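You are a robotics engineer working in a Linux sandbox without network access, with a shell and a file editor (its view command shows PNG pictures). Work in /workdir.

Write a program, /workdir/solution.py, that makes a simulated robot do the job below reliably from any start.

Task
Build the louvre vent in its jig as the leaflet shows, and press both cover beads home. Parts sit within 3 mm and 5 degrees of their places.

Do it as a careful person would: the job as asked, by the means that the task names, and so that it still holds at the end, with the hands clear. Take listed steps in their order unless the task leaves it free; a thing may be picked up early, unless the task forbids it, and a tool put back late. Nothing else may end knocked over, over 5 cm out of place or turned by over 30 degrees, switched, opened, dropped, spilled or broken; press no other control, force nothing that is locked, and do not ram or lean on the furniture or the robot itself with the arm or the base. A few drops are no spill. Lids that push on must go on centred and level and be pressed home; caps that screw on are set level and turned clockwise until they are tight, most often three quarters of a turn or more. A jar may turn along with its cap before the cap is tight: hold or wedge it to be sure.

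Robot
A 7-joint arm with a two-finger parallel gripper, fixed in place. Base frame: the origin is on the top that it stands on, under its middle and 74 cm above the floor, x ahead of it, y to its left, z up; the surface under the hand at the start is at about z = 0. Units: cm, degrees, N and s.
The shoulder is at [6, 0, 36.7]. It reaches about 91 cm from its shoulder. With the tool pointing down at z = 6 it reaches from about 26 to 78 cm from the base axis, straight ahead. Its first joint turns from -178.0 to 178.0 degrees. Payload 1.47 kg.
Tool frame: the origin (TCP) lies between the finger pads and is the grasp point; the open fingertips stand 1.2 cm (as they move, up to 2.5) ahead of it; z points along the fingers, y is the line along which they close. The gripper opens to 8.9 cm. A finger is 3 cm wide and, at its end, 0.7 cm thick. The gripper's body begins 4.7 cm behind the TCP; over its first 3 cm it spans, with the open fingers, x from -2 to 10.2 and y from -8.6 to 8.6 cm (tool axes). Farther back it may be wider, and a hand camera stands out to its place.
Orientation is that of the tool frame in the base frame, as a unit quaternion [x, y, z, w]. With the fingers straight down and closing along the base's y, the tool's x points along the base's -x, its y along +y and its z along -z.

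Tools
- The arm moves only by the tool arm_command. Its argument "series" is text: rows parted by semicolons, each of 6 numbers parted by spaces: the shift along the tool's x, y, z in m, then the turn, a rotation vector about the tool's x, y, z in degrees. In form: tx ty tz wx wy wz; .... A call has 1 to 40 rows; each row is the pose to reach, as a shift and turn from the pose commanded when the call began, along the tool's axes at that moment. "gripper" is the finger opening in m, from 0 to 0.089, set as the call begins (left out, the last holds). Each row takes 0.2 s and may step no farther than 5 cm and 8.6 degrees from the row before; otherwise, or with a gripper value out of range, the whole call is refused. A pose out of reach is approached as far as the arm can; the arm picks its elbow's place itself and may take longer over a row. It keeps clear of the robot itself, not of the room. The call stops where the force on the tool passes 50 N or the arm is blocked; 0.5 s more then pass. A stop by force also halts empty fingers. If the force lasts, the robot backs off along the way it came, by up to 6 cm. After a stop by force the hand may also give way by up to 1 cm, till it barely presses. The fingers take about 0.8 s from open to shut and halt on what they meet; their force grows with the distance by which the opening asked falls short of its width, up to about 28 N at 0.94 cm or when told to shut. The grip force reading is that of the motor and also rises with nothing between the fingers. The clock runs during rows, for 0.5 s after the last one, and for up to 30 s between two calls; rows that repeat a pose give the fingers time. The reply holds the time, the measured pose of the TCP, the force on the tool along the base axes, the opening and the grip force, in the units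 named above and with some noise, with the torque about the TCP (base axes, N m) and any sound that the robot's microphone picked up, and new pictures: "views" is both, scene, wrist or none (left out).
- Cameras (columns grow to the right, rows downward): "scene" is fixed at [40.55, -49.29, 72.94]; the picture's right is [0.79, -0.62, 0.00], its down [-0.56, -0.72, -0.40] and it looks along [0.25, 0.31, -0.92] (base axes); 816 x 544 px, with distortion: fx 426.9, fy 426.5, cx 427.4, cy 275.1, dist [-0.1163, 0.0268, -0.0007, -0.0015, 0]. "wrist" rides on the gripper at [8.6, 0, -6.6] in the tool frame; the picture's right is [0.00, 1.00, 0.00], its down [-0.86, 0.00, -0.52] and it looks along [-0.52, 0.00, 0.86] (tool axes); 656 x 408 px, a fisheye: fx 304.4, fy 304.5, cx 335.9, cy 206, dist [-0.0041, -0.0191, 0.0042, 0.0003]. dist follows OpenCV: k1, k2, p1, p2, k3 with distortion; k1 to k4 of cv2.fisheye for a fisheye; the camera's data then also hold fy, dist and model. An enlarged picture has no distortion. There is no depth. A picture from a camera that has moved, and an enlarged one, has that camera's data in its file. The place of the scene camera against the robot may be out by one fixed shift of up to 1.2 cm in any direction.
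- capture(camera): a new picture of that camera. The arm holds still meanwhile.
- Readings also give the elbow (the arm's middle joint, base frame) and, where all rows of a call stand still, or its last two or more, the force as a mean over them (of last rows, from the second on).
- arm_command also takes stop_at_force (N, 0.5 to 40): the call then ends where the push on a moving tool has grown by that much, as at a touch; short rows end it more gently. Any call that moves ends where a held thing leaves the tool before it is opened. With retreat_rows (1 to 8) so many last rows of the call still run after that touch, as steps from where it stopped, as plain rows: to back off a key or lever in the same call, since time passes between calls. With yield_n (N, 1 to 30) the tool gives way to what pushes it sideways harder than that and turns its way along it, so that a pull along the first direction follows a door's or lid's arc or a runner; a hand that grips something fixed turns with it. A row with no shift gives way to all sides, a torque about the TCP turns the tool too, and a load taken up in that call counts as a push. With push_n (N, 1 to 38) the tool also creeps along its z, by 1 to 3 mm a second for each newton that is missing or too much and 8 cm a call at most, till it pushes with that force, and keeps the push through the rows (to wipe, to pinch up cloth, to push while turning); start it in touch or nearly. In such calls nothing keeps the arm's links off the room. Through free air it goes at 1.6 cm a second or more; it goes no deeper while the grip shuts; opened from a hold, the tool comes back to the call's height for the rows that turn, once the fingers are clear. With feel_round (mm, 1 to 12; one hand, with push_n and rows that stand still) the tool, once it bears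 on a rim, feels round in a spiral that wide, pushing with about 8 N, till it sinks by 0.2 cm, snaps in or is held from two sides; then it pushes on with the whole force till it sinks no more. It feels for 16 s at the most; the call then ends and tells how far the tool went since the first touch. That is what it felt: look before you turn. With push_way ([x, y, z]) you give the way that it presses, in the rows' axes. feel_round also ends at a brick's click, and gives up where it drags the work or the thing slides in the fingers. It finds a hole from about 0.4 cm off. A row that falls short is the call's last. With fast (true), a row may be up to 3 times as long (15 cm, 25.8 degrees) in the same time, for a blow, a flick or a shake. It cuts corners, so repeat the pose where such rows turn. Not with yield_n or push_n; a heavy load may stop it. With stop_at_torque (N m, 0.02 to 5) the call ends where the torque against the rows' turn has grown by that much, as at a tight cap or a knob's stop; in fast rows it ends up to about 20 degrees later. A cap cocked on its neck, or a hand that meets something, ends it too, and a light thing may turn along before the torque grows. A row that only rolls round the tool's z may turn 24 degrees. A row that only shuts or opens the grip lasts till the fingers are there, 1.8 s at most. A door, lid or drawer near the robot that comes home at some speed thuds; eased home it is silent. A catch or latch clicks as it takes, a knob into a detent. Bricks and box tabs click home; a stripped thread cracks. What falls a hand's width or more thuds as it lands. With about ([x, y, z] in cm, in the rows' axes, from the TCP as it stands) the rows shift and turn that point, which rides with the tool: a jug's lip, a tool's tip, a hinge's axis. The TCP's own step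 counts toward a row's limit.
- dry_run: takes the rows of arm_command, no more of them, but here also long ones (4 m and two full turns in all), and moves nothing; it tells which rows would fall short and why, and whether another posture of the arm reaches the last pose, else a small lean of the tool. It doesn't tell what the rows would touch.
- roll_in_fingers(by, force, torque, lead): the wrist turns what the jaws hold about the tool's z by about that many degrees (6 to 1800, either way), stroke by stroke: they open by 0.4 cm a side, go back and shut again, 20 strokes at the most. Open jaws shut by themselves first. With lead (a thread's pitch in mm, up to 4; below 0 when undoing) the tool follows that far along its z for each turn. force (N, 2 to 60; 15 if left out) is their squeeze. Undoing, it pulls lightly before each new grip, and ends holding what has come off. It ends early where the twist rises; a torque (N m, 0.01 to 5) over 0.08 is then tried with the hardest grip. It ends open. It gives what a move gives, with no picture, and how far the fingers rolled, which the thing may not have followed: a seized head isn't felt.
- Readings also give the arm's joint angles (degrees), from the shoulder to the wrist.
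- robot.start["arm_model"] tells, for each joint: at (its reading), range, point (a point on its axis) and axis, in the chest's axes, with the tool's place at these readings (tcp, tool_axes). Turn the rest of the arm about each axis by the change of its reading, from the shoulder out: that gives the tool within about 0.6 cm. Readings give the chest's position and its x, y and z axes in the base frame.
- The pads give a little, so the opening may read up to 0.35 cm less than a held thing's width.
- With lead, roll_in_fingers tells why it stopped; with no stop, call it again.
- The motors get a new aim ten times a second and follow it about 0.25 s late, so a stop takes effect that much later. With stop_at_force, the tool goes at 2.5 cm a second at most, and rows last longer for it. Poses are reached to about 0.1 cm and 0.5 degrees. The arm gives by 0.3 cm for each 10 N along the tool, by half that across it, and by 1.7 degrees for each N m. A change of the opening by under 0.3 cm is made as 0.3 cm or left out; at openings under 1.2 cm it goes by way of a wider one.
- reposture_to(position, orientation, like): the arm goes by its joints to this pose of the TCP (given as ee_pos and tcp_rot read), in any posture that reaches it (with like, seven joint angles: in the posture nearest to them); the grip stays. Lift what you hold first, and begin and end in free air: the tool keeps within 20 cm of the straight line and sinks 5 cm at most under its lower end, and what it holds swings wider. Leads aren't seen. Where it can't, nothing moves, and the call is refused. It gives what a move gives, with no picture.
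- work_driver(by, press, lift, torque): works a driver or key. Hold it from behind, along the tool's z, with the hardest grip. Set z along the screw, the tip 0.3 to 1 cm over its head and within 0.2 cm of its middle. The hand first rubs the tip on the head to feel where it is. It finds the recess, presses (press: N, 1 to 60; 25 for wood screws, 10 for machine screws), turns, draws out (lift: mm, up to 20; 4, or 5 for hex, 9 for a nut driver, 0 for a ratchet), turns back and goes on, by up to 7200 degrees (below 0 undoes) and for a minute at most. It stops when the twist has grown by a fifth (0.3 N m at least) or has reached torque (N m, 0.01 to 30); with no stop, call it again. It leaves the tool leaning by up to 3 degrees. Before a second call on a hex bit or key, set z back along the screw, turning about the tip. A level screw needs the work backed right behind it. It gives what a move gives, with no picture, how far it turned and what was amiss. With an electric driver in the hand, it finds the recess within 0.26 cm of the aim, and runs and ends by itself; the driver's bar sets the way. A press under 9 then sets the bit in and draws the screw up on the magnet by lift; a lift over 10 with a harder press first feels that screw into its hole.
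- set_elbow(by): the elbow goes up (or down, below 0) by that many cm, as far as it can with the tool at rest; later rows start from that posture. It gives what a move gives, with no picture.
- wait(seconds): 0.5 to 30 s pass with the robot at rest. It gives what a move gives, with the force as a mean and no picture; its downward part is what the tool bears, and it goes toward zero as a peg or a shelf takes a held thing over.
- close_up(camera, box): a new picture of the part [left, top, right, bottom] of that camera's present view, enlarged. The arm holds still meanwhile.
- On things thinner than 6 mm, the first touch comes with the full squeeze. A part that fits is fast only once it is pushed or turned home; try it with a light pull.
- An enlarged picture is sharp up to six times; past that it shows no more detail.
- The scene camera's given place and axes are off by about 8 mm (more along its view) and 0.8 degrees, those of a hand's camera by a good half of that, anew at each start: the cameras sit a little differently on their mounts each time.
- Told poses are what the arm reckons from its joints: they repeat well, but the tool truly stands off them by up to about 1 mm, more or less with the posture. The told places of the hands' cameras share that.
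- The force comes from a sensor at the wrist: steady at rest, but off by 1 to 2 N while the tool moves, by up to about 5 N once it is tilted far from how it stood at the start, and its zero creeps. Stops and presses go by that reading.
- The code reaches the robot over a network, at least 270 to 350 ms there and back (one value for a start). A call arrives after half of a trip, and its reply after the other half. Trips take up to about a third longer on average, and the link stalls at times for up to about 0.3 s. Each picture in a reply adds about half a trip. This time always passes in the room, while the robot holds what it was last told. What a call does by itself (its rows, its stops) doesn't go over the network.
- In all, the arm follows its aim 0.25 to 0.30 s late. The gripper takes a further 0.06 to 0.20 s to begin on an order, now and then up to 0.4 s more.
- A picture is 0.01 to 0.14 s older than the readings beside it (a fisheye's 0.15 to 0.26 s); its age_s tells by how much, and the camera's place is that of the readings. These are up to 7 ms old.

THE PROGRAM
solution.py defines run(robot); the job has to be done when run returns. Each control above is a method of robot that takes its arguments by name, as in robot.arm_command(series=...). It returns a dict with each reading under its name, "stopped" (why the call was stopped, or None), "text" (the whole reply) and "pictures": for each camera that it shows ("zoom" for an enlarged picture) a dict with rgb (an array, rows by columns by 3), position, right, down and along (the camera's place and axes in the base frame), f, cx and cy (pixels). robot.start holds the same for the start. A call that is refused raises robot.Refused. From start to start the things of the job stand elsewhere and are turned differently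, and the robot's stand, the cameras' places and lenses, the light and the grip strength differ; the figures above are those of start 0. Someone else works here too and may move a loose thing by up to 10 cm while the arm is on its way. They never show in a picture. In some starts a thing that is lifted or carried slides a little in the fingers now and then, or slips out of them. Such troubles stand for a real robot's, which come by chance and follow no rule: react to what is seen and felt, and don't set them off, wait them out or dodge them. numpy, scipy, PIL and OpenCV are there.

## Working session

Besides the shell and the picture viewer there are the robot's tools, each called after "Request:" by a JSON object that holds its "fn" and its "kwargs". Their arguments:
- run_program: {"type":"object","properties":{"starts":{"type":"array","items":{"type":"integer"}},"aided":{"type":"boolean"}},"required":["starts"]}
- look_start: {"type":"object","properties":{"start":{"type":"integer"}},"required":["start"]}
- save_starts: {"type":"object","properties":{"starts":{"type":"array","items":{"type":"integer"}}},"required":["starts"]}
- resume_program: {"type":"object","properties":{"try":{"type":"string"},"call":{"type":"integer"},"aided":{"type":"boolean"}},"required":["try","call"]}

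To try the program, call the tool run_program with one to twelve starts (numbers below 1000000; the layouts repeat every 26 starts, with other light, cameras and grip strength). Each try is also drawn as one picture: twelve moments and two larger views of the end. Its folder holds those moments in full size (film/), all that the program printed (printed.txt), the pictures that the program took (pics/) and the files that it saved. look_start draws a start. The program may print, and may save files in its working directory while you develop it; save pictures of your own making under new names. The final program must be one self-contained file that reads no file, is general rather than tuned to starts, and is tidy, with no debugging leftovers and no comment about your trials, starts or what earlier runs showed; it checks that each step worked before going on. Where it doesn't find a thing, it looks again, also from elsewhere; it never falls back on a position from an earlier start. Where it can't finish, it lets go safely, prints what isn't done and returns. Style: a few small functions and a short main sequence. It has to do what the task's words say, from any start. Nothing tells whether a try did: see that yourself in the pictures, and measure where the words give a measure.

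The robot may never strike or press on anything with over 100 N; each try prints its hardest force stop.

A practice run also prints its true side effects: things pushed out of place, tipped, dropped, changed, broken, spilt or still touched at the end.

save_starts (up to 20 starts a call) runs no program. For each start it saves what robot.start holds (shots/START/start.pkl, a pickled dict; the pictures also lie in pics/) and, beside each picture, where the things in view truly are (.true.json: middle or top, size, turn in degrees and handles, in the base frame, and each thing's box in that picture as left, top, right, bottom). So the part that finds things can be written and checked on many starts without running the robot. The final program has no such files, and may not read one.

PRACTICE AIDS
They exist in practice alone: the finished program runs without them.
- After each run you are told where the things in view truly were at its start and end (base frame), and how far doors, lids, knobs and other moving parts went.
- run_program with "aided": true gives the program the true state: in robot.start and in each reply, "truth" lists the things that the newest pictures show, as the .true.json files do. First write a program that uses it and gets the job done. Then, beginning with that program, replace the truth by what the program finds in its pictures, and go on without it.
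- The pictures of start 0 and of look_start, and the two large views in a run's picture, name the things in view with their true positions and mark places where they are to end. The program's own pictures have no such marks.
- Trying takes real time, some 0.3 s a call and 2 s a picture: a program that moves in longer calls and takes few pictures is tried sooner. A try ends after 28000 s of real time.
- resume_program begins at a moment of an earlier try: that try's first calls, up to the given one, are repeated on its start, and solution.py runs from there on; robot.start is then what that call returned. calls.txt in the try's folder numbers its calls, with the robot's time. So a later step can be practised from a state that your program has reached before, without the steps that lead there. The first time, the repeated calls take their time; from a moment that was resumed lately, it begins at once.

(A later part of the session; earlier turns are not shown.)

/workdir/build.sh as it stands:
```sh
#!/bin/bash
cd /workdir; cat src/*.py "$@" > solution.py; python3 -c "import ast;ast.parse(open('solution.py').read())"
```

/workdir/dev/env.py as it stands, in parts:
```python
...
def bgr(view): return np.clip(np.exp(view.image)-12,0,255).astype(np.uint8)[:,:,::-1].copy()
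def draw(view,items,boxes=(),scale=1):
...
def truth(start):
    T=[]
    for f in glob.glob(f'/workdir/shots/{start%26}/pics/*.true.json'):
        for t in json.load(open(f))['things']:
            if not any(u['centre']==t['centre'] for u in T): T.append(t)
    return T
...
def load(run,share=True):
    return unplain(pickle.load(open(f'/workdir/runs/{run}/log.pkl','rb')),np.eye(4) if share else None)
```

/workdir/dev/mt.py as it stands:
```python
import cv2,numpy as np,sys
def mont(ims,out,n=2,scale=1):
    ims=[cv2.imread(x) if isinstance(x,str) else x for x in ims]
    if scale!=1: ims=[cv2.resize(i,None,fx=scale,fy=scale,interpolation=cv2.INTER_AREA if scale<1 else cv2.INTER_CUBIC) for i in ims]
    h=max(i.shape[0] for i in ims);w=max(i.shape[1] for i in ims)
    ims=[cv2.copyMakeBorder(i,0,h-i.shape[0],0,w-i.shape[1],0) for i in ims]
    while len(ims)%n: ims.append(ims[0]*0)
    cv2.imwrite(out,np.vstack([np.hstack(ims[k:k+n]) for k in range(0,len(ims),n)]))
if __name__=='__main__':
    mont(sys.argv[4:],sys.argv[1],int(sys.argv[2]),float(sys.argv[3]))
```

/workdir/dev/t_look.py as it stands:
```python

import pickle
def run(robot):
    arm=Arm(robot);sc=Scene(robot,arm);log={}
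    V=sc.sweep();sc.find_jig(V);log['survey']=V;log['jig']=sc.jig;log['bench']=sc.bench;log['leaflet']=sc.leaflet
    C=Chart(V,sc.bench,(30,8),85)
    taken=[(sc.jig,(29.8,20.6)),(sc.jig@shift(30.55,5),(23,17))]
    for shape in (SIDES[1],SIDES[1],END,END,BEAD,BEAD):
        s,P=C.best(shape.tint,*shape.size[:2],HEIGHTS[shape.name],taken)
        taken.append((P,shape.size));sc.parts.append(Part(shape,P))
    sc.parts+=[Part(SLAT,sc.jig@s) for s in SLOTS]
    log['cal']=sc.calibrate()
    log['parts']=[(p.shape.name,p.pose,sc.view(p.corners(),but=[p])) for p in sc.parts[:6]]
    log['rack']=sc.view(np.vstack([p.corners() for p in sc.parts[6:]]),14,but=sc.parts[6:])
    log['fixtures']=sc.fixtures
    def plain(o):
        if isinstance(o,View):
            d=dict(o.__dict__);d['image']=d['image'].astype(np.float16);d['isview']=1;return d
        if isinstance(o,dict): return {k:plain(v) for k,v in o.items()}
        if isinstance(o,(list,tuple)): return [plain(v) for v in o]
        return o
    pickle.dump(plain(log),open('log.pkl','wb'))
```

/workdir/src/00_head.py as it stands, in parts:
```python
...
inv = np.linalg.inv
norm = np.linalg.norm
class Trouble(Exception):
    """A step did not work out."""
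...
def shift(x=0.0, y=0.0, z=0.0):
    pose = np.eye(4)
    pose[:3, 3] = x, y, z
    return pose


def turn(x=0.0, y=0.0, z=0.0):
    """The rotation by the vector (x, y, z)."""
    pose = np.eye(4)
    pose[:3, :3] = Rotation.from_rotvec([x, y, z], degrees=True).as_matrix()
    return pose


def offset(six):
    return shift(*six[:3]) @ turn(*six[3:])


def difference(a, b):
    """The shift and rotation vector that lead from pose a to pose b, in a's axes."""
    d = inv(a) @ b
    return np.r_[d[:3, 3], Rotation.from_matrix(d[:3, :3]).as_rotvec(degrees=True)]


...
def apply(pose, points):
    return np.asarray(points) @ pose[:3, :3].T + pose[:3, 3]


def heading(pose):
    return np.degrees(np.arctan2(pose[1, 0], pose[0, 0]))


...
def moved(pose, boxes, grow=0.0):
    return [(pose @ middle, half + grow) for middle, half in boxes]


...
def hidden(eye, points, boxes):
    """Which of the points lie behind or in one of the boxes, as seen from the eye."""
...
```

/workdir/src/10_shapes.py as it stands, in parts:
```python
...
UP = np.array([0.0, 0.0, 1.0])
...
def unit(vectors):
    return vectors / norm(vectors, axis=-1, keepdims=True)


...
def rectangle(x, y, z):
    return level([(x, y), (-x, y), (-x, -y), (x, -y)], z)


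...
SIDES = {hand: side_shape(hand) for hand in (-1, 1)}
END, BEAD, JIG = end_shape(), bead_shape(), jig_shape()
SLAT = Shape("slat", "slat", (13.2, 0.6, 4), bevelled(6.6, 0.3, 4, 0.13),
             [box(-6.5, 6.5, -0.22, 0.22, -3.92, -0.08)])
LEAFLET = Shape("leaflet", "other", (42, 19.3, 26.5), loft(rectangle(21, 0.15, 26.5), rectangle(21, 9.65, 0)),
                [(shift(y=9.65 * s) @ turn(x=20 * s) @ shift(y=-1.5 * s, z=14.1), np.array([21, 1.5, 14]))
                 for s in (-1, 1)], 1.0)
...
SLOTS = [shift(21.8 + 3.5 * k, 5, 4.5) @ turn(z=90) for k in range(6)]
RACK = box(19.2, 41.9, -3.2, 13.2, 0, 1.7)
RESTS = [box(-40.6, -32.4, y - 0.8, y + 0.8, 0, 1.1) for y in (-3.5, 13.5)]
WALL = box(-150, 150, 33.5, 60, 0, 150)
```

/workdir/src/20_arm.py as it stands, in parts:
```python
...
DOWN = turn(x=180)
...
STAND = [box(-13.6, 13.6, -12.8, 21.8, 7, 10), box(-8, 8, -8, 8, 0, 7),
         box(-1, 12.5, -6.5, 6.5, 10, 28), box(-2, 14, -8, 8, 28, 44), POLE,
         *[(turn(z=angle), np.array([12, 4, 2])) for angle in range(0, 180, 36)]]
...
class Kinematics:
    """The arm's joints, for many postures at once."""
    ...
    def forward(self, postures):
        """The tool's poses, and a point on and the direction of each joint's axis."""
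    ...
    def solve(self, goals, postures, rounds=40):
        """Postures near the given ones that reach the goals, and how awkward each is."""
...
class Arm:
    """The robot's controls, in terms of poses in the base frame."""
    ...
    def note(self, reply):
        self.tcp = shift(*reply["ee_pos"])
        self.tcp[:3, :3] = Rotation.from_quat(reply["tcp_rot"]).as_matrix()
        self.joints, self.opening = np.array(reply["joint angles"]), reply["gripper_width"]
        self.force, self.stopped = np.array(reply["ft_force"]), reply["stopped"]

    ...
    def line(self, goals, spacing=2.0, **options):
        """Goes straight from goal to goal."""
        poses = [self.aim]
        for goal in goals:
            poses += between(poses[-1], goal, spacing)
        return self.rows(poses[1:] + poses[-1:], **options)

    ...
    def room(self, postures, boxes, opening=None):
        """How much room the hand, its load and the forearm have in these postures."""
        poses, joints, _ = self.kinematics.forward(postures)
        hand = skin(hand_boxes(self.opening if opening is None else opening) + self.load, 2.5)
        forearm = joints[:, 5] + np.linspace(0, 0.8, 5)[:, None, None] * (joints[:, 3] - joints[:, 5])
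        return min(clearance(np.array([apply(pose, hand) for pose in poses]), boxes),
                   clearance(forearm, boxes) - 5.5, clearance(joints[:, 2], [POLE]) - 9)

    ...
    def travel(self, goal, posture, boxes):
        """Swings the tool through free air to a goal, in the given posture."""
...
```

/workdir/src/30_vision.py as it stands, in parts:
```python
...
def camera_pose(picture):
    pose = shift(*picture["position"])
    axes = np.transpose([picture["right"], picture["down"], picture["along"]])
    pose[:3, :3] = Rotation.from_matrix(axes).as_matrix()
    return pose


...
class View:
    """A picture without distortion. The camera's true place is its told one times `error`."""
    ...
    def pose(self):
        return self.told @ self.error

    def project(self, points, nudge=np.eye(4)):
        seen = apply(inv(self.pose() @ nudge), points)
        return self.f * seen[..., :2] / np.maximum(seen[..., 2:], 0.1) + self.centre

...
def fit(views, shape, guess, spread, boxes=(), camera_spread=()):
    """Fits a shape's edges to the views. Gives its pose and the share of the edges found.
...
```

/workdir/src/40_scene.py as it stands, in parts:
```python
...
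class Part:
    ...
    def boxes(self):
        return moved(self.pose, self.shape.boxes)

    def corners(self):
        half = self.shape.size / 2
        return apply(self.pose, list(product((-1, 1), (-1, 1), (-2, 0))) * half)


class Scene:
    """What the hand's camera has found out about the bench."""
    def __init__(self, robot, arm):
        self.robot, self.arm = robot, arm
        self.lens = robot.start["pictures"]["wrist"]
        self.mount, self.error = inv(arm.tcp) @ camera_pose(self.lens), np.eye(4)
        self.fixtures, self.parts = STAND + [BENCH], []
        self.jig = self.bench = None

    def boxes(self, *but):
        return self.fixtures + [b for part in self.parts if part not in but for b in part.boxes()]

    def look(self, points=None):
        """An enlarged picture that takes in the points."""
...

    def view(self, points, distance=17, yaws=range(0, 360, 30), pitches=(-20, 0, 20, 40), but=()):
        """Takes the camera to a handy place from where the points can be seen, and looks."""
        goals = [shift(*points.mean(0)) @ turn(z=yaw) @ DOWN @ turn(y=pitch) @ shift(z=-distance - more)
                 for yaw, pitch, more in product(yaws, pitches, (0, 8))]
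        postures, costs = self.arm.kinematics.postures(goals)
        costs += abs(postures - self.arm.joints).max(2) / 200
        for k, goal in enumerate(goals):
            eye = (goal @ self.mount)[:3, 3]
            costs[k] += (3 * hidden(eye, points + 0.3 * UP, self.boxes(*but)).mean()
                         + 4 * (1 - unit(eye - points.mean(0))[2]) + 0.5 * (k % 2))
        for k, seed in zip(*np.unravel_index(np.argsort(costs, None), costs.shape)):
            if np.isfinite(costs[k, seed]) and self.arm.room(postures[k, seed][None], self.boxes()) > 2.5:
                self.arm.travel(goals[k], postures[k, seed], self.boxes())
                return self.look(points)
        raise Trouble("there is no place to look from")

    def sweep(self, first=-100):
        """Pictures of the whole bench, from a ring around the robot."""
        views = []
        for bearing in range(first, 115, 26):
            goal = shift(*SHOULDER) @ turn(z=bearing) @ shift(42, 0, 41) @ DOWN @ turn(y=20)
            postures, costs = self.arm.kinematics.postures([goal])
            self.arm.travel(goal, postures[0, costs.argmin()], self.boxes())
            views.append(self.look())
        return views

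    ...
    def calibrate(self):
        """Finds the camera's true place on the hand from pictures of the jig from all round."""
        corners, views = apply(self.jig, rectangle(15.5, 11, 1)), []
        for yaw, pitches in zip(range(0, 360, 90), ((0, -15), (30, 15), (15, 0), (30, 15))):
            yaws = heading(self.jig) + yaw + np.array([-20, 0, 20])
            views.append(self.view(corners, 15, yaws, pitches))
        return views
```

```bash
cd /workdir && python3 - <<'EOF'
p='/workdir/src/40_scene.py';s=open(p).read()
a=s.index('    def view(self');b=s.index('    def sweep')
s=s[:a]+'''    def view(self, points, distance=17, but=(), unlike=()):
        """Looks at the points from a handy place, which is not that of the views in `unlike`."""
        goals = [shift(*points.mean(0)) @ turn(z=yaw) @ DOWN @ turn(y=pitch) @ shift(z=-distance - more)
                 for yaw, pitch, more in product(range(0, 360, 30), (-25, 0, 20, 40), (0, 8))]
        postures, costs = self.arm.kinematics.postures(goals)
        costs += abs(postures - self.arm.joints).max(2) / 200
        for k, goal in enumerate(goals):
            camera = goal @ self.mount
            costs[k] += (3 * hidden(camera[:3, 3], points + 0.3 * UP, self.boxes(*but)).mean()
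                         + 4 * (1 - unit(camera[:3, 3] - points.mean(0))[2]) + 0.5 * (k % 2)
                         + sum(max(0, 4 - norm(difference(view.told, camera)[3:]) / 25) for view in unlike))
        for k, seed in zip(*np.unravel_index(np.argsort(costs, None), costs.shape)):
            if np.isfinite(costs[k, seed]) and self.arm.room(postures[k, seed][None], self.boxes()) > 2.5:
                self.arm.travel(goals[k], postures[k, seed], self.boxes())
                return self.look(points)
        raise Trouble("there is no place to look from")

'''+s[b:]
a=s.index('        for yaw, pitches in zip');b=s.index('        return views',a)
s=s[:a]+'''        for _ in range(5):
            views.append(self.view(corners, 15, unlike=views))
'''+s[b:]
open(p,'w').write(s)
EOF
cat > dev/mock.py <<'EOF'
from env import *
class Mock:
    class Refused(Exception): pass
    def __init__(s,n):
        s.start=pickle.load(open(f'/workdir/shots/{n}/start.pkl','rb'));s.k=Kinematics(s.start)
        s.q=np.array(s.start['joint angles']);s.T=s.k.forward(s.q[None])[0][0];s.w=8.9;s.n=0
    def reply(s):
        s.n+=1
        return {'ee_pos':s.T[:3,3].tolist(),'tcp_rot':Rotation.from_matrix(s.T[:3,:3]).as_quat().tolist(),'joint angles':s.q.tolist(),'gripper_width':s.w,'ft_force':[0,0,0],'stopped':None,'text':''}
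    def wait(s,seconds): return s.reply()
    def reposture_to(s,position,orientation,like):
        s.T=shift(*position);s.T[:3,:3]=Rotation.from_quat(orientation).as_matrix();s.q=np.array(like);return s.reply()
    def arm_command(s,series,gripper=None,**k):
        if gripper is not None: s.w=gripper*100
        T0=s.T
        for row in series.split(';'):
            s.T=T0@offset(np.array(row.split(),float)*[100,100,100,1,1,1])
            q,c=s.k.solve(s.T[None],s.q[None],15)
            if not np.isfinite(c[0]): print('   MOCK: row unreachable',s.T[:3,3])
            s.q=q[0]
        return s.reply()
    def close_up(s,camera,box):
        p=dict(s.start['pictures']['wrist']);T0=shift(*s.start['ee_pos']);T0[:3,:3]=Rotation.from_quat(s.start['tcp_rot']).as_matrix()
        C=s.T@inv(T0)@camera_pose(p);p.update(position=C[:3,3],right=C[:3,0],down=C[:3,1],along=C[:3,2],rgb=p['rgb'][:8,:8])
        return {'pictures':{'zoom':p}}
def scene(n):
    r=Mock(n);arm=Arm(r);sc=Scene(r,arm);T=truth(n)
    sl=[t for t in T if 'slat' in t['name']];R=turn(z=sl[0]['yaw'])
    c=min(sl,key=lambda t:np.dot(t['centre'],R[:3,0]))['centre'];sc.jig=J=shift(c[0],c[1],0)@R@shift(-21.8,-5,0)
    lf=[t for t in T if 'leaf' in t['name']]
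    L=shift(*lf[0]['centre'][:2])@turn(z=lf[0]['yaw']) if lf else J@shift(-3,23)
    sc.fixtures+=moved(L,LEAFLET.boxes,.3)+moved(J,JIG.boxes+RESTS+[RACK,WALL])
    hand=-1
    for name in ('side','end','bead'):
        for t in T:
            if name in t['name']:
                P=shift(*t['centre'][:2],t['foot_top_z'][1])@turn(z=t['yaw']+(90 if name=='end' else 0))
                sc.parts.append(Part({'side':SIDES[hand],'end':END,'bead':BEAD}[name],P))
                if name=='side': hand=-hand
    sc.parts+=[Part(SLAT,J@s) for s in SLOTS]
    return r,arm,sc
if __name__=='__main__':
    for n in (13,3,23,21,1):
        r,arm,sc=scene(n);t0=time.time()
        sc.sweep()
        V=sc.calibrate()
        print(n,[(apply(inv(sc.jig),v.told[:3,3]).round().tolist()) for v in V],time.time()-t0)
        for p in sc.parts[:6]:
            v=sc.view(p.corners(),but=[p]);print('  ',p.shape.name,apply(inv(p.pose),v.told[:3,3]).round(),arm.joints.round())
EOF
cd dev && python3 mock.py
```

```text
13 [[0.0, 9.0, 23.0], [-1.0, -0.0, 24.0], [8.0, -4.0, 23.0], [-7.0, -0.0, 23.0], [-0.0, -9.0, 23.0]] 1.177882194519043
   side [-0. -0. 23.] [ 33. -13.   7. 156.  -6.  56. 164.]
   side [-0. -0. 23.] [ 53.  -0.   3. 143. -13.  55. 156.]
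   end [-0.  0. 23.] [-74.  -8.  -2. 152. -18.  52. 148.]
   end [-0. -0. 23.] [-63.  16.  -1. 122. -12.  60. 154.]
   bead [-0. -0. 25.] [ 50.  22.  -2. 113. -14.  61. 148.]
   bead [ 0.  0. 25.] [ 62.  33.  -1.  97. -10.  69. 156.]
3 [[-7.0, 2.0, 23.0], [-12.0, 12.0, 17.0], [-0.0, -0.0, 24.0], [12.0, 12.0, 17.0], [-1.0, 2.0, 32.0]] 1.4487385749816895
   side [ 7.  5. 22.] [ 91. -20.  -0. 162.  -0.  38.   1.]
   side [-0. -0. 23.] [ 90. -16.   1. 164.  41.  27. -95.]
   end [ 0.  0. 23.] [ -35.   21.    1.  114.    9.   64. -160.]
   end [-0. -0. 23.] [ -24.  -14.    1.  158.   15.   54. -154.]
   bead [ 0. -0. 25.] [  91.   26.    8.  107.   10.   64. -147.]
   bead [-0.  0. 25.] [  93.   38.   12.   89.    7.   68. -140.]
23 [[-9.0, -0.0, 23.0], [0.0, -1.0, 24.0], [4.0, 8.0, 23.0], [-6.0, -4.0, 23.0], [7.0, -0.0, 23.0]] 1.018524169921875
   side [ 0.  0. 23.] [ 77.  21.  -3. 123. -13.  17.  27.]
   side [ 0.  0. 23.] [ 83.  30.  -3. 108. -14.  24.  33.]
   end [-3. -1. 31.] [  7. -34.  -0. 158.  -8.  74. 160.]
   end [-0. -3. 31.] [ 19. -13.  -1. 150. -15.  24.  31.]
   bead [ 0.  0. 25.] [70. 45. -1. 85. -5. 31. 13.]
   bead [ 0. -0. 25.] [81. 53. -2. 68. -8. 40. 25.]
21 [[-6.0, 6.0, 23.0], [8.0, 2.0, 23.0], [-0.0, -1.0, 24.0], [0.0, -1.0, 24.0], [-2.0, -7.0, 23.0]] 0.9479761123657227
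   side [ 0.  0. 23.] [   2.   -1.    2.  144.   14.   55. -156.]
   side [ 0.  0. 23.] [  12.   -2.    2.  146.   17.   53. -149.]
   end [-0.  0. 23.] [ -37.   36.    1.   90.    8.   73. -159.]
   end [ 0. -0. 23.] [ -52.   43.    2.   79.   12.   74. -145.]
   bead [ 0. -0. 25.] [  47.   21.    6.  115.    6.   63. -161.]
   bead [ 0.  0. 25.] [  33.   11.    1.  129.   13.   57. -154.]
1 [[0.0, -0.0, 24.0], [-1.0, -0.0, 24.0], [-15.0, 9.0, 17.0], [15.0, 8.0, 17.0], [-11.0, -6.0, 29.0]] 1.1355617046356201
   side [-0.  0. 23.] [ 61.   4.   1. 137. -11.  57. 159.]
   side [-0.  0. 23.] [ 62.  17.  -1. 120. -10.  61. 158.]
   end [-0.  0. 23.] [-45.   9.  -2. 131. -17.  55. 145.]
   end [-0.  0. 23.] [-59. -13.  -1. 156. -12.  55. 159.]
   bead [-0.  0. 25.] [ 61.  31.  -1.  98. -10.  68. 155.]
   bead [-0.  0. 25.] [ 73.  44.  -2.  78. -14.  72. 137.]
```

```bash
cd /workdir && ./build.sh dev/t_look.py
```

```text
(no output)
```

Request:
{"fn": "run_program", "kwargs": {"starts": [13]}}

```text
start 13: the program ran to its end; ended at 120 s after 71 calls; force stops 0; side effects: none; picture: runs/012_start13/film.png
truly, at the start (base frame, cm): louvre slat middle [40.0, -29.2, 2.5], turned -90.0 degrees; louvre slat middle [40.0, -32.7, 2.5], turned -90.0 degrees; louvre slat middle [40.0, -36.2, 2.5], turned -90.0 degrees; louvre slat middle [40.0, -39.7, 2.5], turned -90.0 degrees; louvre slat middle [40.0, -43.2, 2.5], turned -90.0 degrees; louvre slat middle [40.0, -46.7, 2.5], turned -90.0 degrees; louvre side middle [23.5, 9.1, 2.0], turned 11.0 degrees; louvre end middle [3.5, -26.1, 2.0], turned -101.0 degrees; louvre side middle [27.1, 19.0, 2.0], turned -4.0 degrees; louvre end middle [15.9, -36.5, 2.0], turned -167.0 degrees; cover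 bead middle [40.0, 26.3, 1.2], turned 0.0 degrees; cover bead middle [34.2, 37.4, 0.9], turned -176.0 degrees
truly, at the end (base frame, cm): louvre slat middle [40.0, -29.2, 2.5], turned -90.0 degrees; louvre slat middle [40.0, -32.7, 2.5], turned -90.0 degrees; louvre slat middle [40.0, -36.2, 2.5], turned -90.0 degrees; louvre slat middle [40.0, -39.7, 2.5], turned -90.0 degrees; louvre slat middle [40.0, -43.2, 2.5], turned -90.0 degrees; louvre slat middle [40.0, -46.7, 2.5], turned -90.0 degrees; louvre side middle [23.5, 9.1, 2.0], turned 11.0 degrees; louvre end middle [3.5, -26.1, 2.0], turned -101.0 degrees; louvre side middle [27.1, 19.0, 2.0], turned -4.0 degrees; louvre end middle [15.9, -36.5, 2.0], turned -167.0 degrees; cover bead middle [40.0, 26.3, 1.2], turned 0.0 degrees; cover bead middle [34.2, 37.4, 0.9], turned -176.0 degrees; leaflet middle [57.6, -0.4, 13.3], turned -87.0 degrees
```

Request:
{"fn": "run_program", "kwargs": {"starts": [3,8,14,16,23]}}

```text
start 3: the program ran to its end; ended at 127 s after 72 calls; force stops 0; side effects: none; picture: runs/013_start3/film.png
truly, at the start (base frame, cm): louvre slat middle [41.9, 7.6, 2.5], turned -45.0 degrees; louvre slat middle [44.4, 5.1, 2.5], turned -45.0 degrees; louvre slat middle [46.8, 2.7, 2.5], turned -45.0 degrees; louvre slat middle [49.3, 0.2, 2.5], turned -45.0 degrees; louvre slat middle [51.8, -2.3, 2.5], turned -45.0 degrees; louvre slat middle [54.3, -4.8, 2.5], turned -45.0 degrees; louvre side middle [5.5, 29.7, 2.0], turned 58.0 degrees; louvre end middle [41.6, -17.6, 2.0], turned 113.0 degrees; louvre side middle [-2.6, 35.0, 2.0], turned 58.0 degrees; louvre end middle [27.5, -0.9, 2.0], turned -47.0 degrees; cover bead middle [-8.2, 42.4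, 1.1], turned 36.0 degrees; cover bead middle [-13.3, 48.0, 0.9], turned -134.0 degrees; leaflet middle [37.0, 38.3, 13.3], turned -45.0 degrees
truly, at the end (base frame, cm): louvre slat middle [41.9, 7.6, 2.5], turned -45.0 degrees; louvre slat middle [44.4, 5.1, 2.5], turned -45.0 degrees; louvre slat middle [46.8, 2.7, 2.5], turned -45.0 degrees; louvre slat middle [49.3, 0.2, 2.5], turned -45.0 degrees; louvre slat middle [51.8, -2.3, 2.5], turned -45.0 degrees; louvre slat middle [54.3, -4.8, 2.5], turned -45.0 degrees; louvre side middle [5.5, 29.7, 2.0], turned 58.0 degrees; louvre end middle [41.6, -17.6, 2.0], turned 113.0 degrees; louvre side middle [-2.6, 35.0, 2.0], turned 58.0 degrees; louvre end middle [27.5, -0.9, 2.0], turned -47.0 degrees; cover bead middle [-8.2, 42.4, 1.1], turned 36.0 degrees; cover bead middle [-13.3, 48.0, 0.9], turned -134.0 degrees; leaflet middle [37.0, 38.3, 13.3], turned -45.0 degrees

start 8: the program ran to its end; ended at 130 s after 72 calls; force stops 0; side effects: none; picture: runs/013_start8/film.png
truly, at the start (base frame, cm): louvre slat middle [35.0, -34.3, 2.5], turned -90.0 degrees; louvre slat middle [35.0, -37.8, 2.5], turned -90.0 degrees; louvre slat middle [35.0, -41.3, 2.5], turned -90.0 degrees; louvre slat middle [35.0, -44.8, 2.5], turned -90.0 degrees; louvre slat middle [35.0, -48.3, 2.5], turned -90.0 degrees; louvre slat middle [35.0, -51.8, 2.5], turned -90.0 degrees; louvre side middle [25.6, 6.9, 2.0], turned -12.0 degrees; louvre end middle [19.7, -33.7, 2.0], turned 27.0 degrees; louvre side middle [21.3, 14.2, 2.0], turned 3.0 degrees; louvre end middle [32.2, -60.3, 2.0], turned -79.0 degrees; cover bead middle [35.0, 21.3, 1.2], turned 0.0 degrees; cover bead middle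 [31.0, 30.4, 1.1], turned -173.0 degrees; leaflet middle [52.9, -9.1, 13.3], turned -88.0 degrees
truly, at the end (base frame, cm): louvre slat middle [35.0, -34.3, 2.5], turned -90.0 degrees; louvre slat middle [35.0, -37.8, 2.5], turned -90.0 degrees; louvre slat middle [35.0, -41.3, 2.5], turned -90.0 degrees; louvre slat middle [35.0, -44.8, 2.5], turned -90.0 degrees; louvre slat middle [35.0, -48.3, 2.5], turned -90.0 degrees; louvre slat middle [35.0, -51.8, 2.5], turned -90.0 degrees; louvre side middle [25.6, 6.9, 2.0], turned -12.0 degrees; louvre end middle [19.7, -33.7, 2.0], turned 27.0 degrees; louvre side middle [21.3, 14.2, 2.0], turned 3.0 degrees; louvre end middle [32.2, -60.3, 2.0], turned -79.0 degrees; cover bead middle [35.0, 21.3, 1.2], turned 0.0 degrees; cover bead middle [31.0, 30.4, 1.1], turned -173.0 degrees; leaflet middle [52.9, -9.1, 13.3], turned -88.0 degrees

start 14: the program ran to its end; ended at 124 s after 71 calls; force stops 0; side effects: none; picture: runs/013_start14/film.png
truly, at the start (base frame, cm): louvre slat middle [40.0, -24.3, 2.5], turned -90.0 degrees; louvre slat middle [40.0, -27.8, 2.5], turned -90.0 degrees; louvre slat middle [40.0, -31.3, 2.5], turned -90.0 degrees; louvre slat middle [40.0, -34.8, 2.5], turned -90.0 degrees; louvre slat middle [40.0, -38.3, 2.5], turned -90.0 degrees; louvre slat middle [40.0, -41.8, 2.5], turned -90.0 degrees; louvre side middle [21.7, 15.0, 2.0], turned -4.0 degrees; louvre end middle [21.7, -25.2, 2.0], turned -4.0 degrees; louvre side middle [29.5, 22.9, 2.0], turned 1.0 degrees; louvre end middle [18.1, -38.2, 2.0], turned 102.0 degrees; cover bead middle [40.0, 31.3, 1.2], turned 0.0 degrees; cover bead middle [36.4, 45.6, 0.9], turned -38.0 degrees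; leaflet middle [57.1, 3.6, 13.3], turned -90.0 degrees
truly, at the end (base frame, cm): louvre slat middle [40.0, -24.3, 2.5], turned -90.0 degrees; louvre slat middle [40.0, -27.8, 2.5], turned -90.0 degrees; louvre slat middle [40.0, -31.3, 2.5], turned -90.0 degrees; louvre slat middle [40.0, -34.8, 2.5], turned -90.0 degrees; louvre slat middle [40.0, -38.3, 2.5], turned -90.0 degrees; louvre slat middle [40.0, -41.8, 2.5], turned -90.0 degrees; louvre side middle [21.7, 15.0, 2.0], turned -4.0 degrees; louvre end middle [21.7, -25.2, 2.0], turned -4.0 degrees; louvre side middle [29.5, 22.9, 2.0], turned 1.0 degrees; louvre end middle [18.1, -38.2, 2.0], turned 102.0 degrees; cover bead middle [40.0, 31.3, 1.2], turned 0.0 degrees; cover bead middle [36.4, 45.6, 0.9], turned -38.0 degrees

start 16: the program ran to its end; ended at 129 s after 69 calls; force stops 0; side effects: none; picture: runs/013_start16/film.png
truly, at the start (base frame, cm): louvre slat middle [40.0, -29.3, 2.5], turned -90.0 degrees; louvre slat middle [40.0, -32.8, 2.5], turned -90.0 degrees; louvre slat middle [40.0, -36.3, 2.5], turned -90.0 degrees; louvre slat middle [40.0, -39.8, 2.5], turned -90.0 degrees; louvre slat middle [40.0, -43.3, 2.5], turned -90.0 degrees; louvre slat middle [40.0, -46.8, 2.5], turned -90.0 degrees; louvre side middle [32.1, 11.1, 2.0], turned 3.0 degrees; louvre end middle [16.5, -28.9, 2.0], turned 63.0 degrees; louvre side middle [38.0, 20.4, 2.0], turned 1.0 degrees; louvre end middle [35.3, -54.3, 2.0], turned 126.0 degrees; cover bead middle [40.0, 26.3, 1.2], turned 0.0 degrees; cover bead middle [42.7, 40.6, 0.8], turned 139.0 degrees
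truly, at the end (base frame, cm): louvre slat middle [40.0, -29.3, 2.5], turned -90.0 degrees; louvre slat middle [40.0, -32.8, 2.5], turned -90.0 degrees; louvre slat middle [40.0, -36.3, 2.5], turned -90.0 degrees; louvre slat middle [40.0, -39.8, 2.5], turned -90.0 degrees; louvre slat middle [40.0, -43.3, 2.5], turned -90.0 degrees; louvre slat middle [40.0, -46.8, 2.5], turned -90.0 degrees; louvre side middle [32.1, 11.1, 2.0], turned 3.0 degrees; louvre end middle [16.5, -28.9, 2.0], turned 63.0 degrees; louvre side middle [38.0, 20.4, 2.0], turned 1.0 degrees; louvre end middle [35.3, -54.3, 2.0], turned 126.0 degrees; cover bead middle [40.0, 26.3, 1.2], turned 0.0 degrees; cover bead middle [42.7, 40.6, 0.8], turned 139.0 degrees; leaflet middle [58.7, -4.5, 13.3], turned -90.0 degrees

start 23: the program ran to its end; ended at 126 s after 73 calls; force stops 0; side effects: none; picture: runs/013_start23/film.png
truly, at the start (base frame, cm): louvre slat middle [35.0, 15.8, 2.5], turned -90.0 degrees; louvre slat middle [35.0, 12.3, 2.5], turned -90.0 degrees; louvre slat middle [35.0, 8.8, 2.5], turned -90.0 degrees; louvre slat middle [35.0, 5.3, 2.5], turned -90.0 degrees; louvre slat middle [35.0, 1.8, 2.5], turned -90.0 degrees; louvre slat middle [35.0, -1.7, 2.5], turned -90.0 degrees; louvre side middle [24.6, 60.0, 2.0], turned -2.0 degrees; louvre end middle [19.0, -5.0, 2.0], turned 107.0 degrees; louvre side middle [20.2, 66.8, 2.0], turned -1.0 degrees; louvre end middle [55.2, 12.5, 2.0], turned -177.0 degrees; cover bead middle [35.0, 71.3, 1.2], turned 0.0 degrees; cover bead middle [24.5, 78.5, 1.1], turned 164.0 degrees; leaflet middle [52.2, 43.0, 13.3], turned -91.0 degrees
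truly, at the end (base frame, cm): louvre slat middle [35.0, 15.8, 2.5], turned -90.0 degrees; louvre slat middle [35.0, 12.3, 2.5], turned -90.0 degrees; louvre slat middle [35.0, 8.8, 2.5], turned -90.0 degrees; louvre slat middle [35.0, 5.3, 2.5], turned -90.0 degrees; louvre slat middle [35.0, 1.8, 2.5], turned -90.0 degrees; louvre slat middle [35.0, -1.7, 2.5], turned -90.0 degrees; louvre end middle [19.0, -5.0, 2.0], turned 107.0 degrees; louvre end middle [55.2, 12.5, 2.0], turned -177.0 degrees; cover bead middle [35.0, 71.3, 1.2], turned 0.0 degrees; leaflet middle [52.2, 43.0, 13.3], turned -91.0 degrees
```

```bash
cd /workdir/dev && cat > s4.py <<'EOF'
from env import *
L=load(sys.argv[1]);J=L['jig'];V=L['cal'];fx=L['fixtures']
parts=[b for n,P,v in L['parts'] for b in moved(P,{'side':SIDES[1],'end':END,'bead':BEAD}[n].boxes)]
card=fx[len(STAND)+1:len(STAND)+3]
t0=time.time()
P=[fit([v],JIG,J,[.6,.6,.4,.5,.5,1],parts+card) for v in V]
for p,s in P: print(difference(J,p),round(s,2))
print(time.time()-t0)
mont([draw(v,[(JIG,p)],parts+card) for v,(p,s) in zip(V,P)]+[bgr(L['rack'])],'/workdir/pics/m.png',3,.85)
EOF
python3 s4.py 012_start13
```

```text
[-0.02 -0.03  0.   -0.31 -0.07  0.21] 0.73
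[-0.36  0.72 -0.09  0.22  0.19  0.18] 0.62
[-0.89  0.17 -0.05  0.01 -0.16  0.26] 0.64
[-0.65 -0.02 -0.23 -0.15 -0.1  -0.02] 0.58
[-0.89  0.54  0.04 -0.27 -0.21  0.37] 0.7
0.7895750999450684
```

View /workdir/pics/m.png

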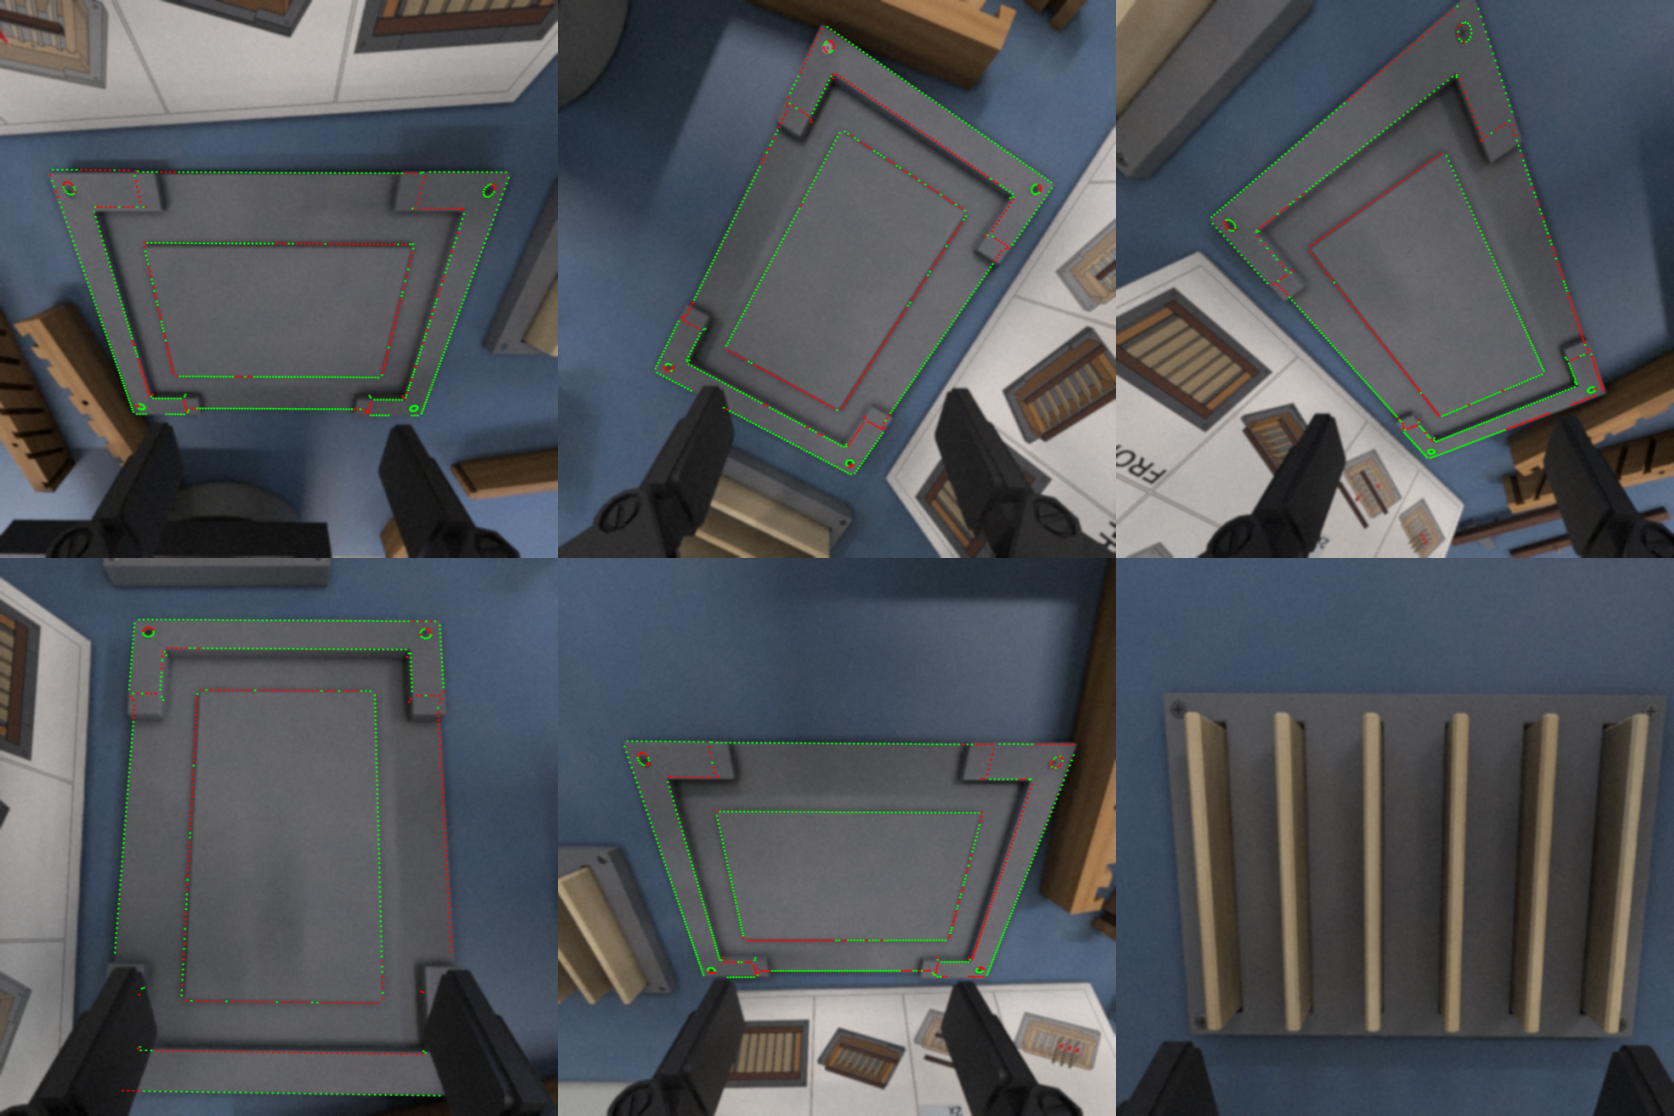

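```bash
cd /workdir/dev && sed -i 's/(9\.4, /(8.3, /g; s/9\.4 \* x/8.3 * x/g' ../src/10_shapes.py && cat > s5.py <<'EOF'
from env import *
from scipy.optimize import least_squares
def posecal(V,J,boxes):
    pts=rectangle(12,8,1)
    for rnd,sp in enumerate(([.6,.6,.4,.5,.5,1],[.2,.2,.2,.3,.3,.3])):
        rel=[inv(v.pose())@fit([v],JIG,J,sp,boxes)[0] for v in V]
        def res(x):
            return np.concatenate([(apply(v.told@offset(x[:6])@r,pts)-apply(J@offset(x[6:]),pts)).ravel()/.1 for v,r in zip(V,rel)]+[x[:6]/.4,difference(shift(),J@offset(x[6:]))[2:3]/.1,(J@offset(x[6:]))[2,:2]/.002])
        r=least_squares(res,np.zeros(12));V[0].error[:]=offset(r.x[:6]);J=J@offset(r.x[6:])
    return J,np.sqrt((r.fun**2).mean())*.1
def calib(run,verbose=True):
    L=load(run);J=L['jig'];V=L['cal'];fx=L['fixtures']
    parts=[b for n,P,v in L['parts'] for b in moved(P,{'side':SIDES[1],'end':END,'bead':BEAD}[n].boxes)]
    card=fx[len(STAND)+1:len(STAND)+3];bx=parts+card
    J,rms=posecal(V,J,bx)
    if verbose: print(run,'pose',difference(shift(),V[0].error),J[:3,3],round(heading(J),2),np.degrees(J[2,:2]),round(rms,3))
    J=shift(*J[:2,3],0)@turn(z=heading(J))
    J,s=fit(V,JIG,J,[.1,.1,.1,.1,.1,.1],bx,[.4,.4,.4,.4,.4,.4])
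    if verbose: print(run,'edge',difference(shift(),V[0].error),J[:3,3],round(heading(J),2),np.degrees(J[2,:2]),round(s,2))
    L['jig']=J;L['bx']=bx
    return L
RUNS=['012_start13']+['013_start%d'%k for k in (3,8,14,16,23)]
if __name__=='__main__':
    out=[]
    for run in RUNS:
        L=calib(run);out.append(L)
    ims=[]
    for L in out[:4]:
        J=L['jig'];v=min(L['cal'],key=lambda v:norm(apply(inv(J),v.told[:3,3])[:2]))
        X,Y=np.meshgrid(np.arange(7,16,.02),np.arange(11,4,-.02))
        for sx,sy in ((1,1),(-1,1)):
            px=v.project(apply(J,np.dstack([X*sx,Y*sy,X*0+1.75]))).astype(np.float32)
            im=cv2.remap(bgr(v),px,None,cv2.INTER_CUBIC).astype(float);im=((im-np.percentile(im,1))/(np.percentile(im,99)-np.percentile(im,1))*255).clip(0,255).astype(np.uint8)
            for x in (8.3,10.1,12.75,13.9,14.9): cv2.line(im,(int((x-7)/.02),0),(int((x-7)/.02),350),(0,255,0),1)
            for y in (5.95,8.25,9.3,10.3): cv2.line(im,(0,int((11-y)/.02)),(450,int((11-y)/.02)),(0,255,0),1)
            ims.append(im)
    mont(ims,'/workdir/pics/m.png',4,.9)
EOF
python3 s5.py
```

```text
012_start13 pose [-0.33 -0.28 -0.28 -0.1  -0.15  0.26] [34.92 -7.4  -0.04] -90.64 [ 0.08 -0.03] 0.044
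012_start13 edge [-0.2  -0.19 -0.27  0.08 -0.41  0.18] [34.91 -7.42 -0.03] -90.62 [ 0.02 -0.05] 0.68
013_start3 pose [ 0.11 -0.25 -0.14 -0.26  0.33  0.14] [23.11 19.49  0.03] -44.82 [0.04 0.01] 0.034
013_start3 edge [ 0.07 -0.34 -0.13 -0.42  0.4   0.17] [23.1  19.48 -0.  ] -44.82 [0.04 0.02] 0.79
013_start8 pose [ 0.18  0.07 -0.4  -0.12 -0.11 -0.29] [ 29.91 -12.57   0.01] -90.32 [ 0.06 -0.  ] 0.033
013_start8 edge [ 0.17  0.03 -0.44 -0.23 -0.09 -0.31] [ 29.9  -12.59   0.01] -90.34 [0.02 0.01] 0.75
013_start14 pose [-0.12 -0.23  0.85 -0.45  0.07  0.08] [35.08 -2.34  0.01] -89.68 [ 0.04 -0.06] 0.041
013_start14 edge [-0.12 -0.25  0.85 -0.5   0.09  0.1 ] [35.08 -2.36  0.01] -89.7 [ 0.03 -0.05] 0.77
013_start16 pose [-0.09  0.21  1.   -0.15 -0.19 -0.03] [35.1  -7.56 -0.02] -90.21 [-0.02 -0.04] 0.047
013_start16 edge [-0.02  0.22  0.97 -0.12 -0.34 -0.05] [35.06 -7.55 -0.02] -90.2 [-0.04 -0.03] 0.69
013_start23 pose [ 0.34  0.13 -0.68 -0.38  0.27 -0.17] [29.9  37.42 -0.01] -90.16 [-0.07 -0.02] 0.038
013_start23 edge [ 0.31  0.06 -0.7  -0.52  0.34 -0.18] [29.9  37.43 -0.01] -90.14 [-0.02  0.01] 0.73
```

View /workdir/pics/m.png

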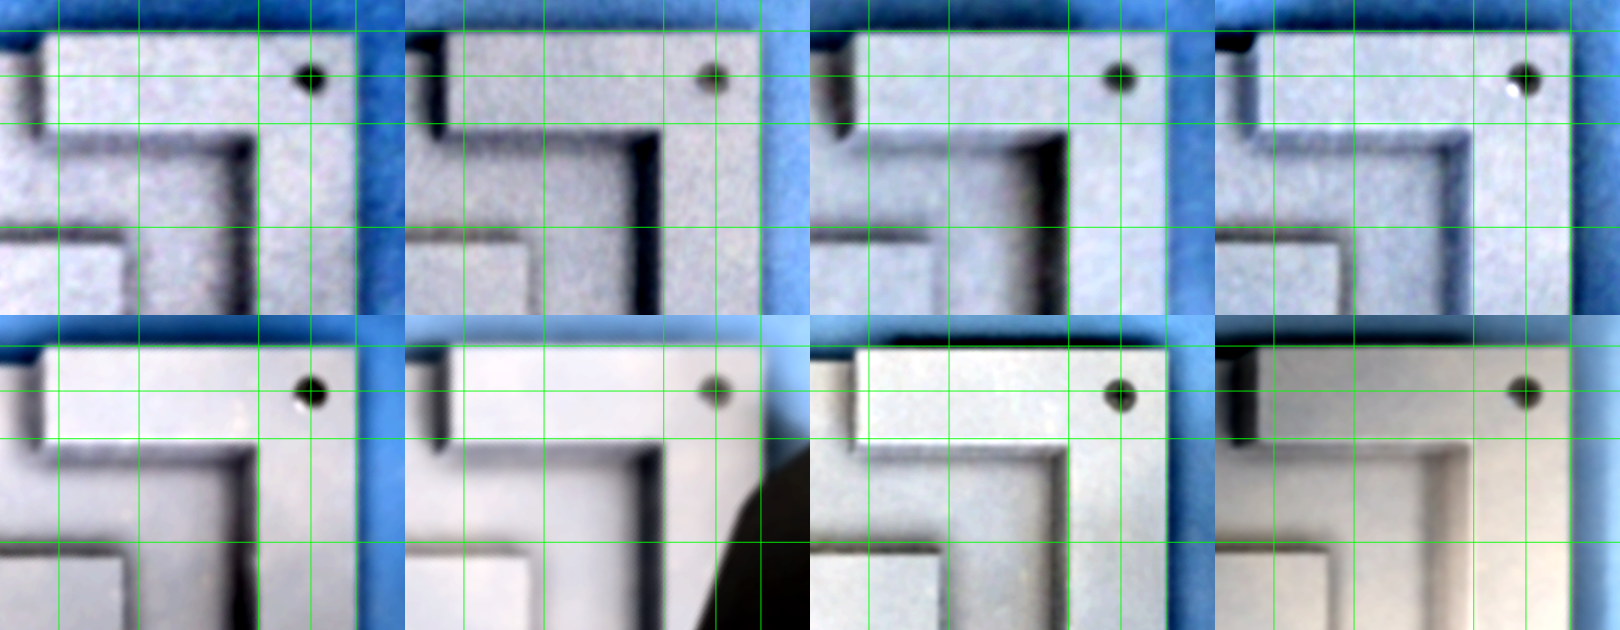

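```bash
cd /workdir/dev && cat > s6.py <<'EOF'
import geo
from env import *
off=np.load('off1.npy');ims=[]
J=shift(30.15,2.62,0)@turn(z=-90)
for run in ('004_start1','005_start1','006_start1'):
    for k,(t,p,l) in enumerate(geo.load(run)):
        if 'dist' in p and p.get('model')=='fisheye': continue
        v=View(p,offset(off),[])
        px=v.project(apply(J,[[11,8,1.75],[-11,8,1.75]]));ok=(abs(px-328)<260).all(1)
        if ok.any(): 
            sx=1 if ok[0] else -1
            X,Y=np.meshgrid(np.arange(7,16,.02),np.arange(11,4,-.02))
            px=v.project(apply(J,np.dstack([X*sx,Y,X*0+1.75]))).astype(np.float32)
            im=cv2.remap(bgr(v),px,None,cv2.INTER_CUBIC).astype(float);im=((im-np.percentile(im,1))/(np.percentile(im,99)-np.percentile(im,1))*255).clip(0,255).astype(np.uint8)
            for x in (8.3,10.1,12.75,13.9,14.9): cv2.line(im,(int((x-7)/.02),0),(int((x-7)/.02),350),(0,255,0),1)
            for y in (5.95,8.25,9.3,10.3): cv2.line(im,(0,int((11-y)/.02)),(450,int((11-y)/.02)),(0,255,0),1)
            ims.append(im);print(run,k,apply(inv(J),v.pose()[:3,3]),p['f'])
mont(ims[:8],'/workdir/pics/m.png',4,.9)
EOF
python3 s6.py
```

```text
004_start1 1 [-11.06   4.96  22.61] 347.7
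004_start1 3 [-1.1   5.09 16.63] 347.7
004_start1 5 [-18.09   4.91  16.52] 347.7
004_start1 7 [ 6.1   4.97 22.58] 347.7
004_start1 9 [-0.95  4.83 16.57] 347.7
004_start1 11 [13.14  4.87 16.49] 347.7
004_start1 13 [-2.42  8.58 24.64] 347.7
004_start1 29 [39.1   4.94 20.57] 347.7
004_start1 34 [51.23  9.13 57.18] 801.3
005_start1 0 [-0.16  0.03 28.97] 372.3
005_start1 1 [-0.03 -0.1  28.94] 372.3
005_start1 2 [20.01 -0.1  20.43] 372.3
005_start1 3 [-20.19  -0.02  20.41] 372.3
005_start1 4 [-7.83  9.16 26.27] 372.3
005_start1 5 [-10.54   7.02  18.94] 1188.9
005_start1 6 [ 1.28  6.89 17.11] 1188.9
005_start1 7 [-9.42 15.84 18.77] 923.5
005_start1 25 [51.23  9.13 57.18] 626.0
005_start1 26 [34.85 23.29 13.57] 334.2
005_start1 27 [51.23  9.13 57.18] 626.0
005_start1 28 [34.75 23.39 13.66] 334.2
005_start1 29 [51.23  9.13 57.18] 626.0
005_start1 30 [34.79 23.41 13.48] 334.2
005_start1 31 [51.23  9.13 57.18] 626.0
006_start1 0 [51.23  9.13 57.18] 582.7
006_start1 1 [16.03 11.42 22.58] 334.2
006_start1 2 [51.23  9.13 57.18] 582.7
006_start1 3 [16.03 11.42 22.57] 334.2
006_start1 4 [51.23  9.13 57.18] 582.7
006_start1 5 [16.03 11.42 22.57] 334.2
006_start1 6 [51.23  9.13 57.18] 582.7
006_start1 7 [ 6.12  4.49 22.58] 334.2
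006_start1 8 [51.23  9.13 57.18] 582.7
006_start1 9 [22.96  1.44 22.64] 334.2
```

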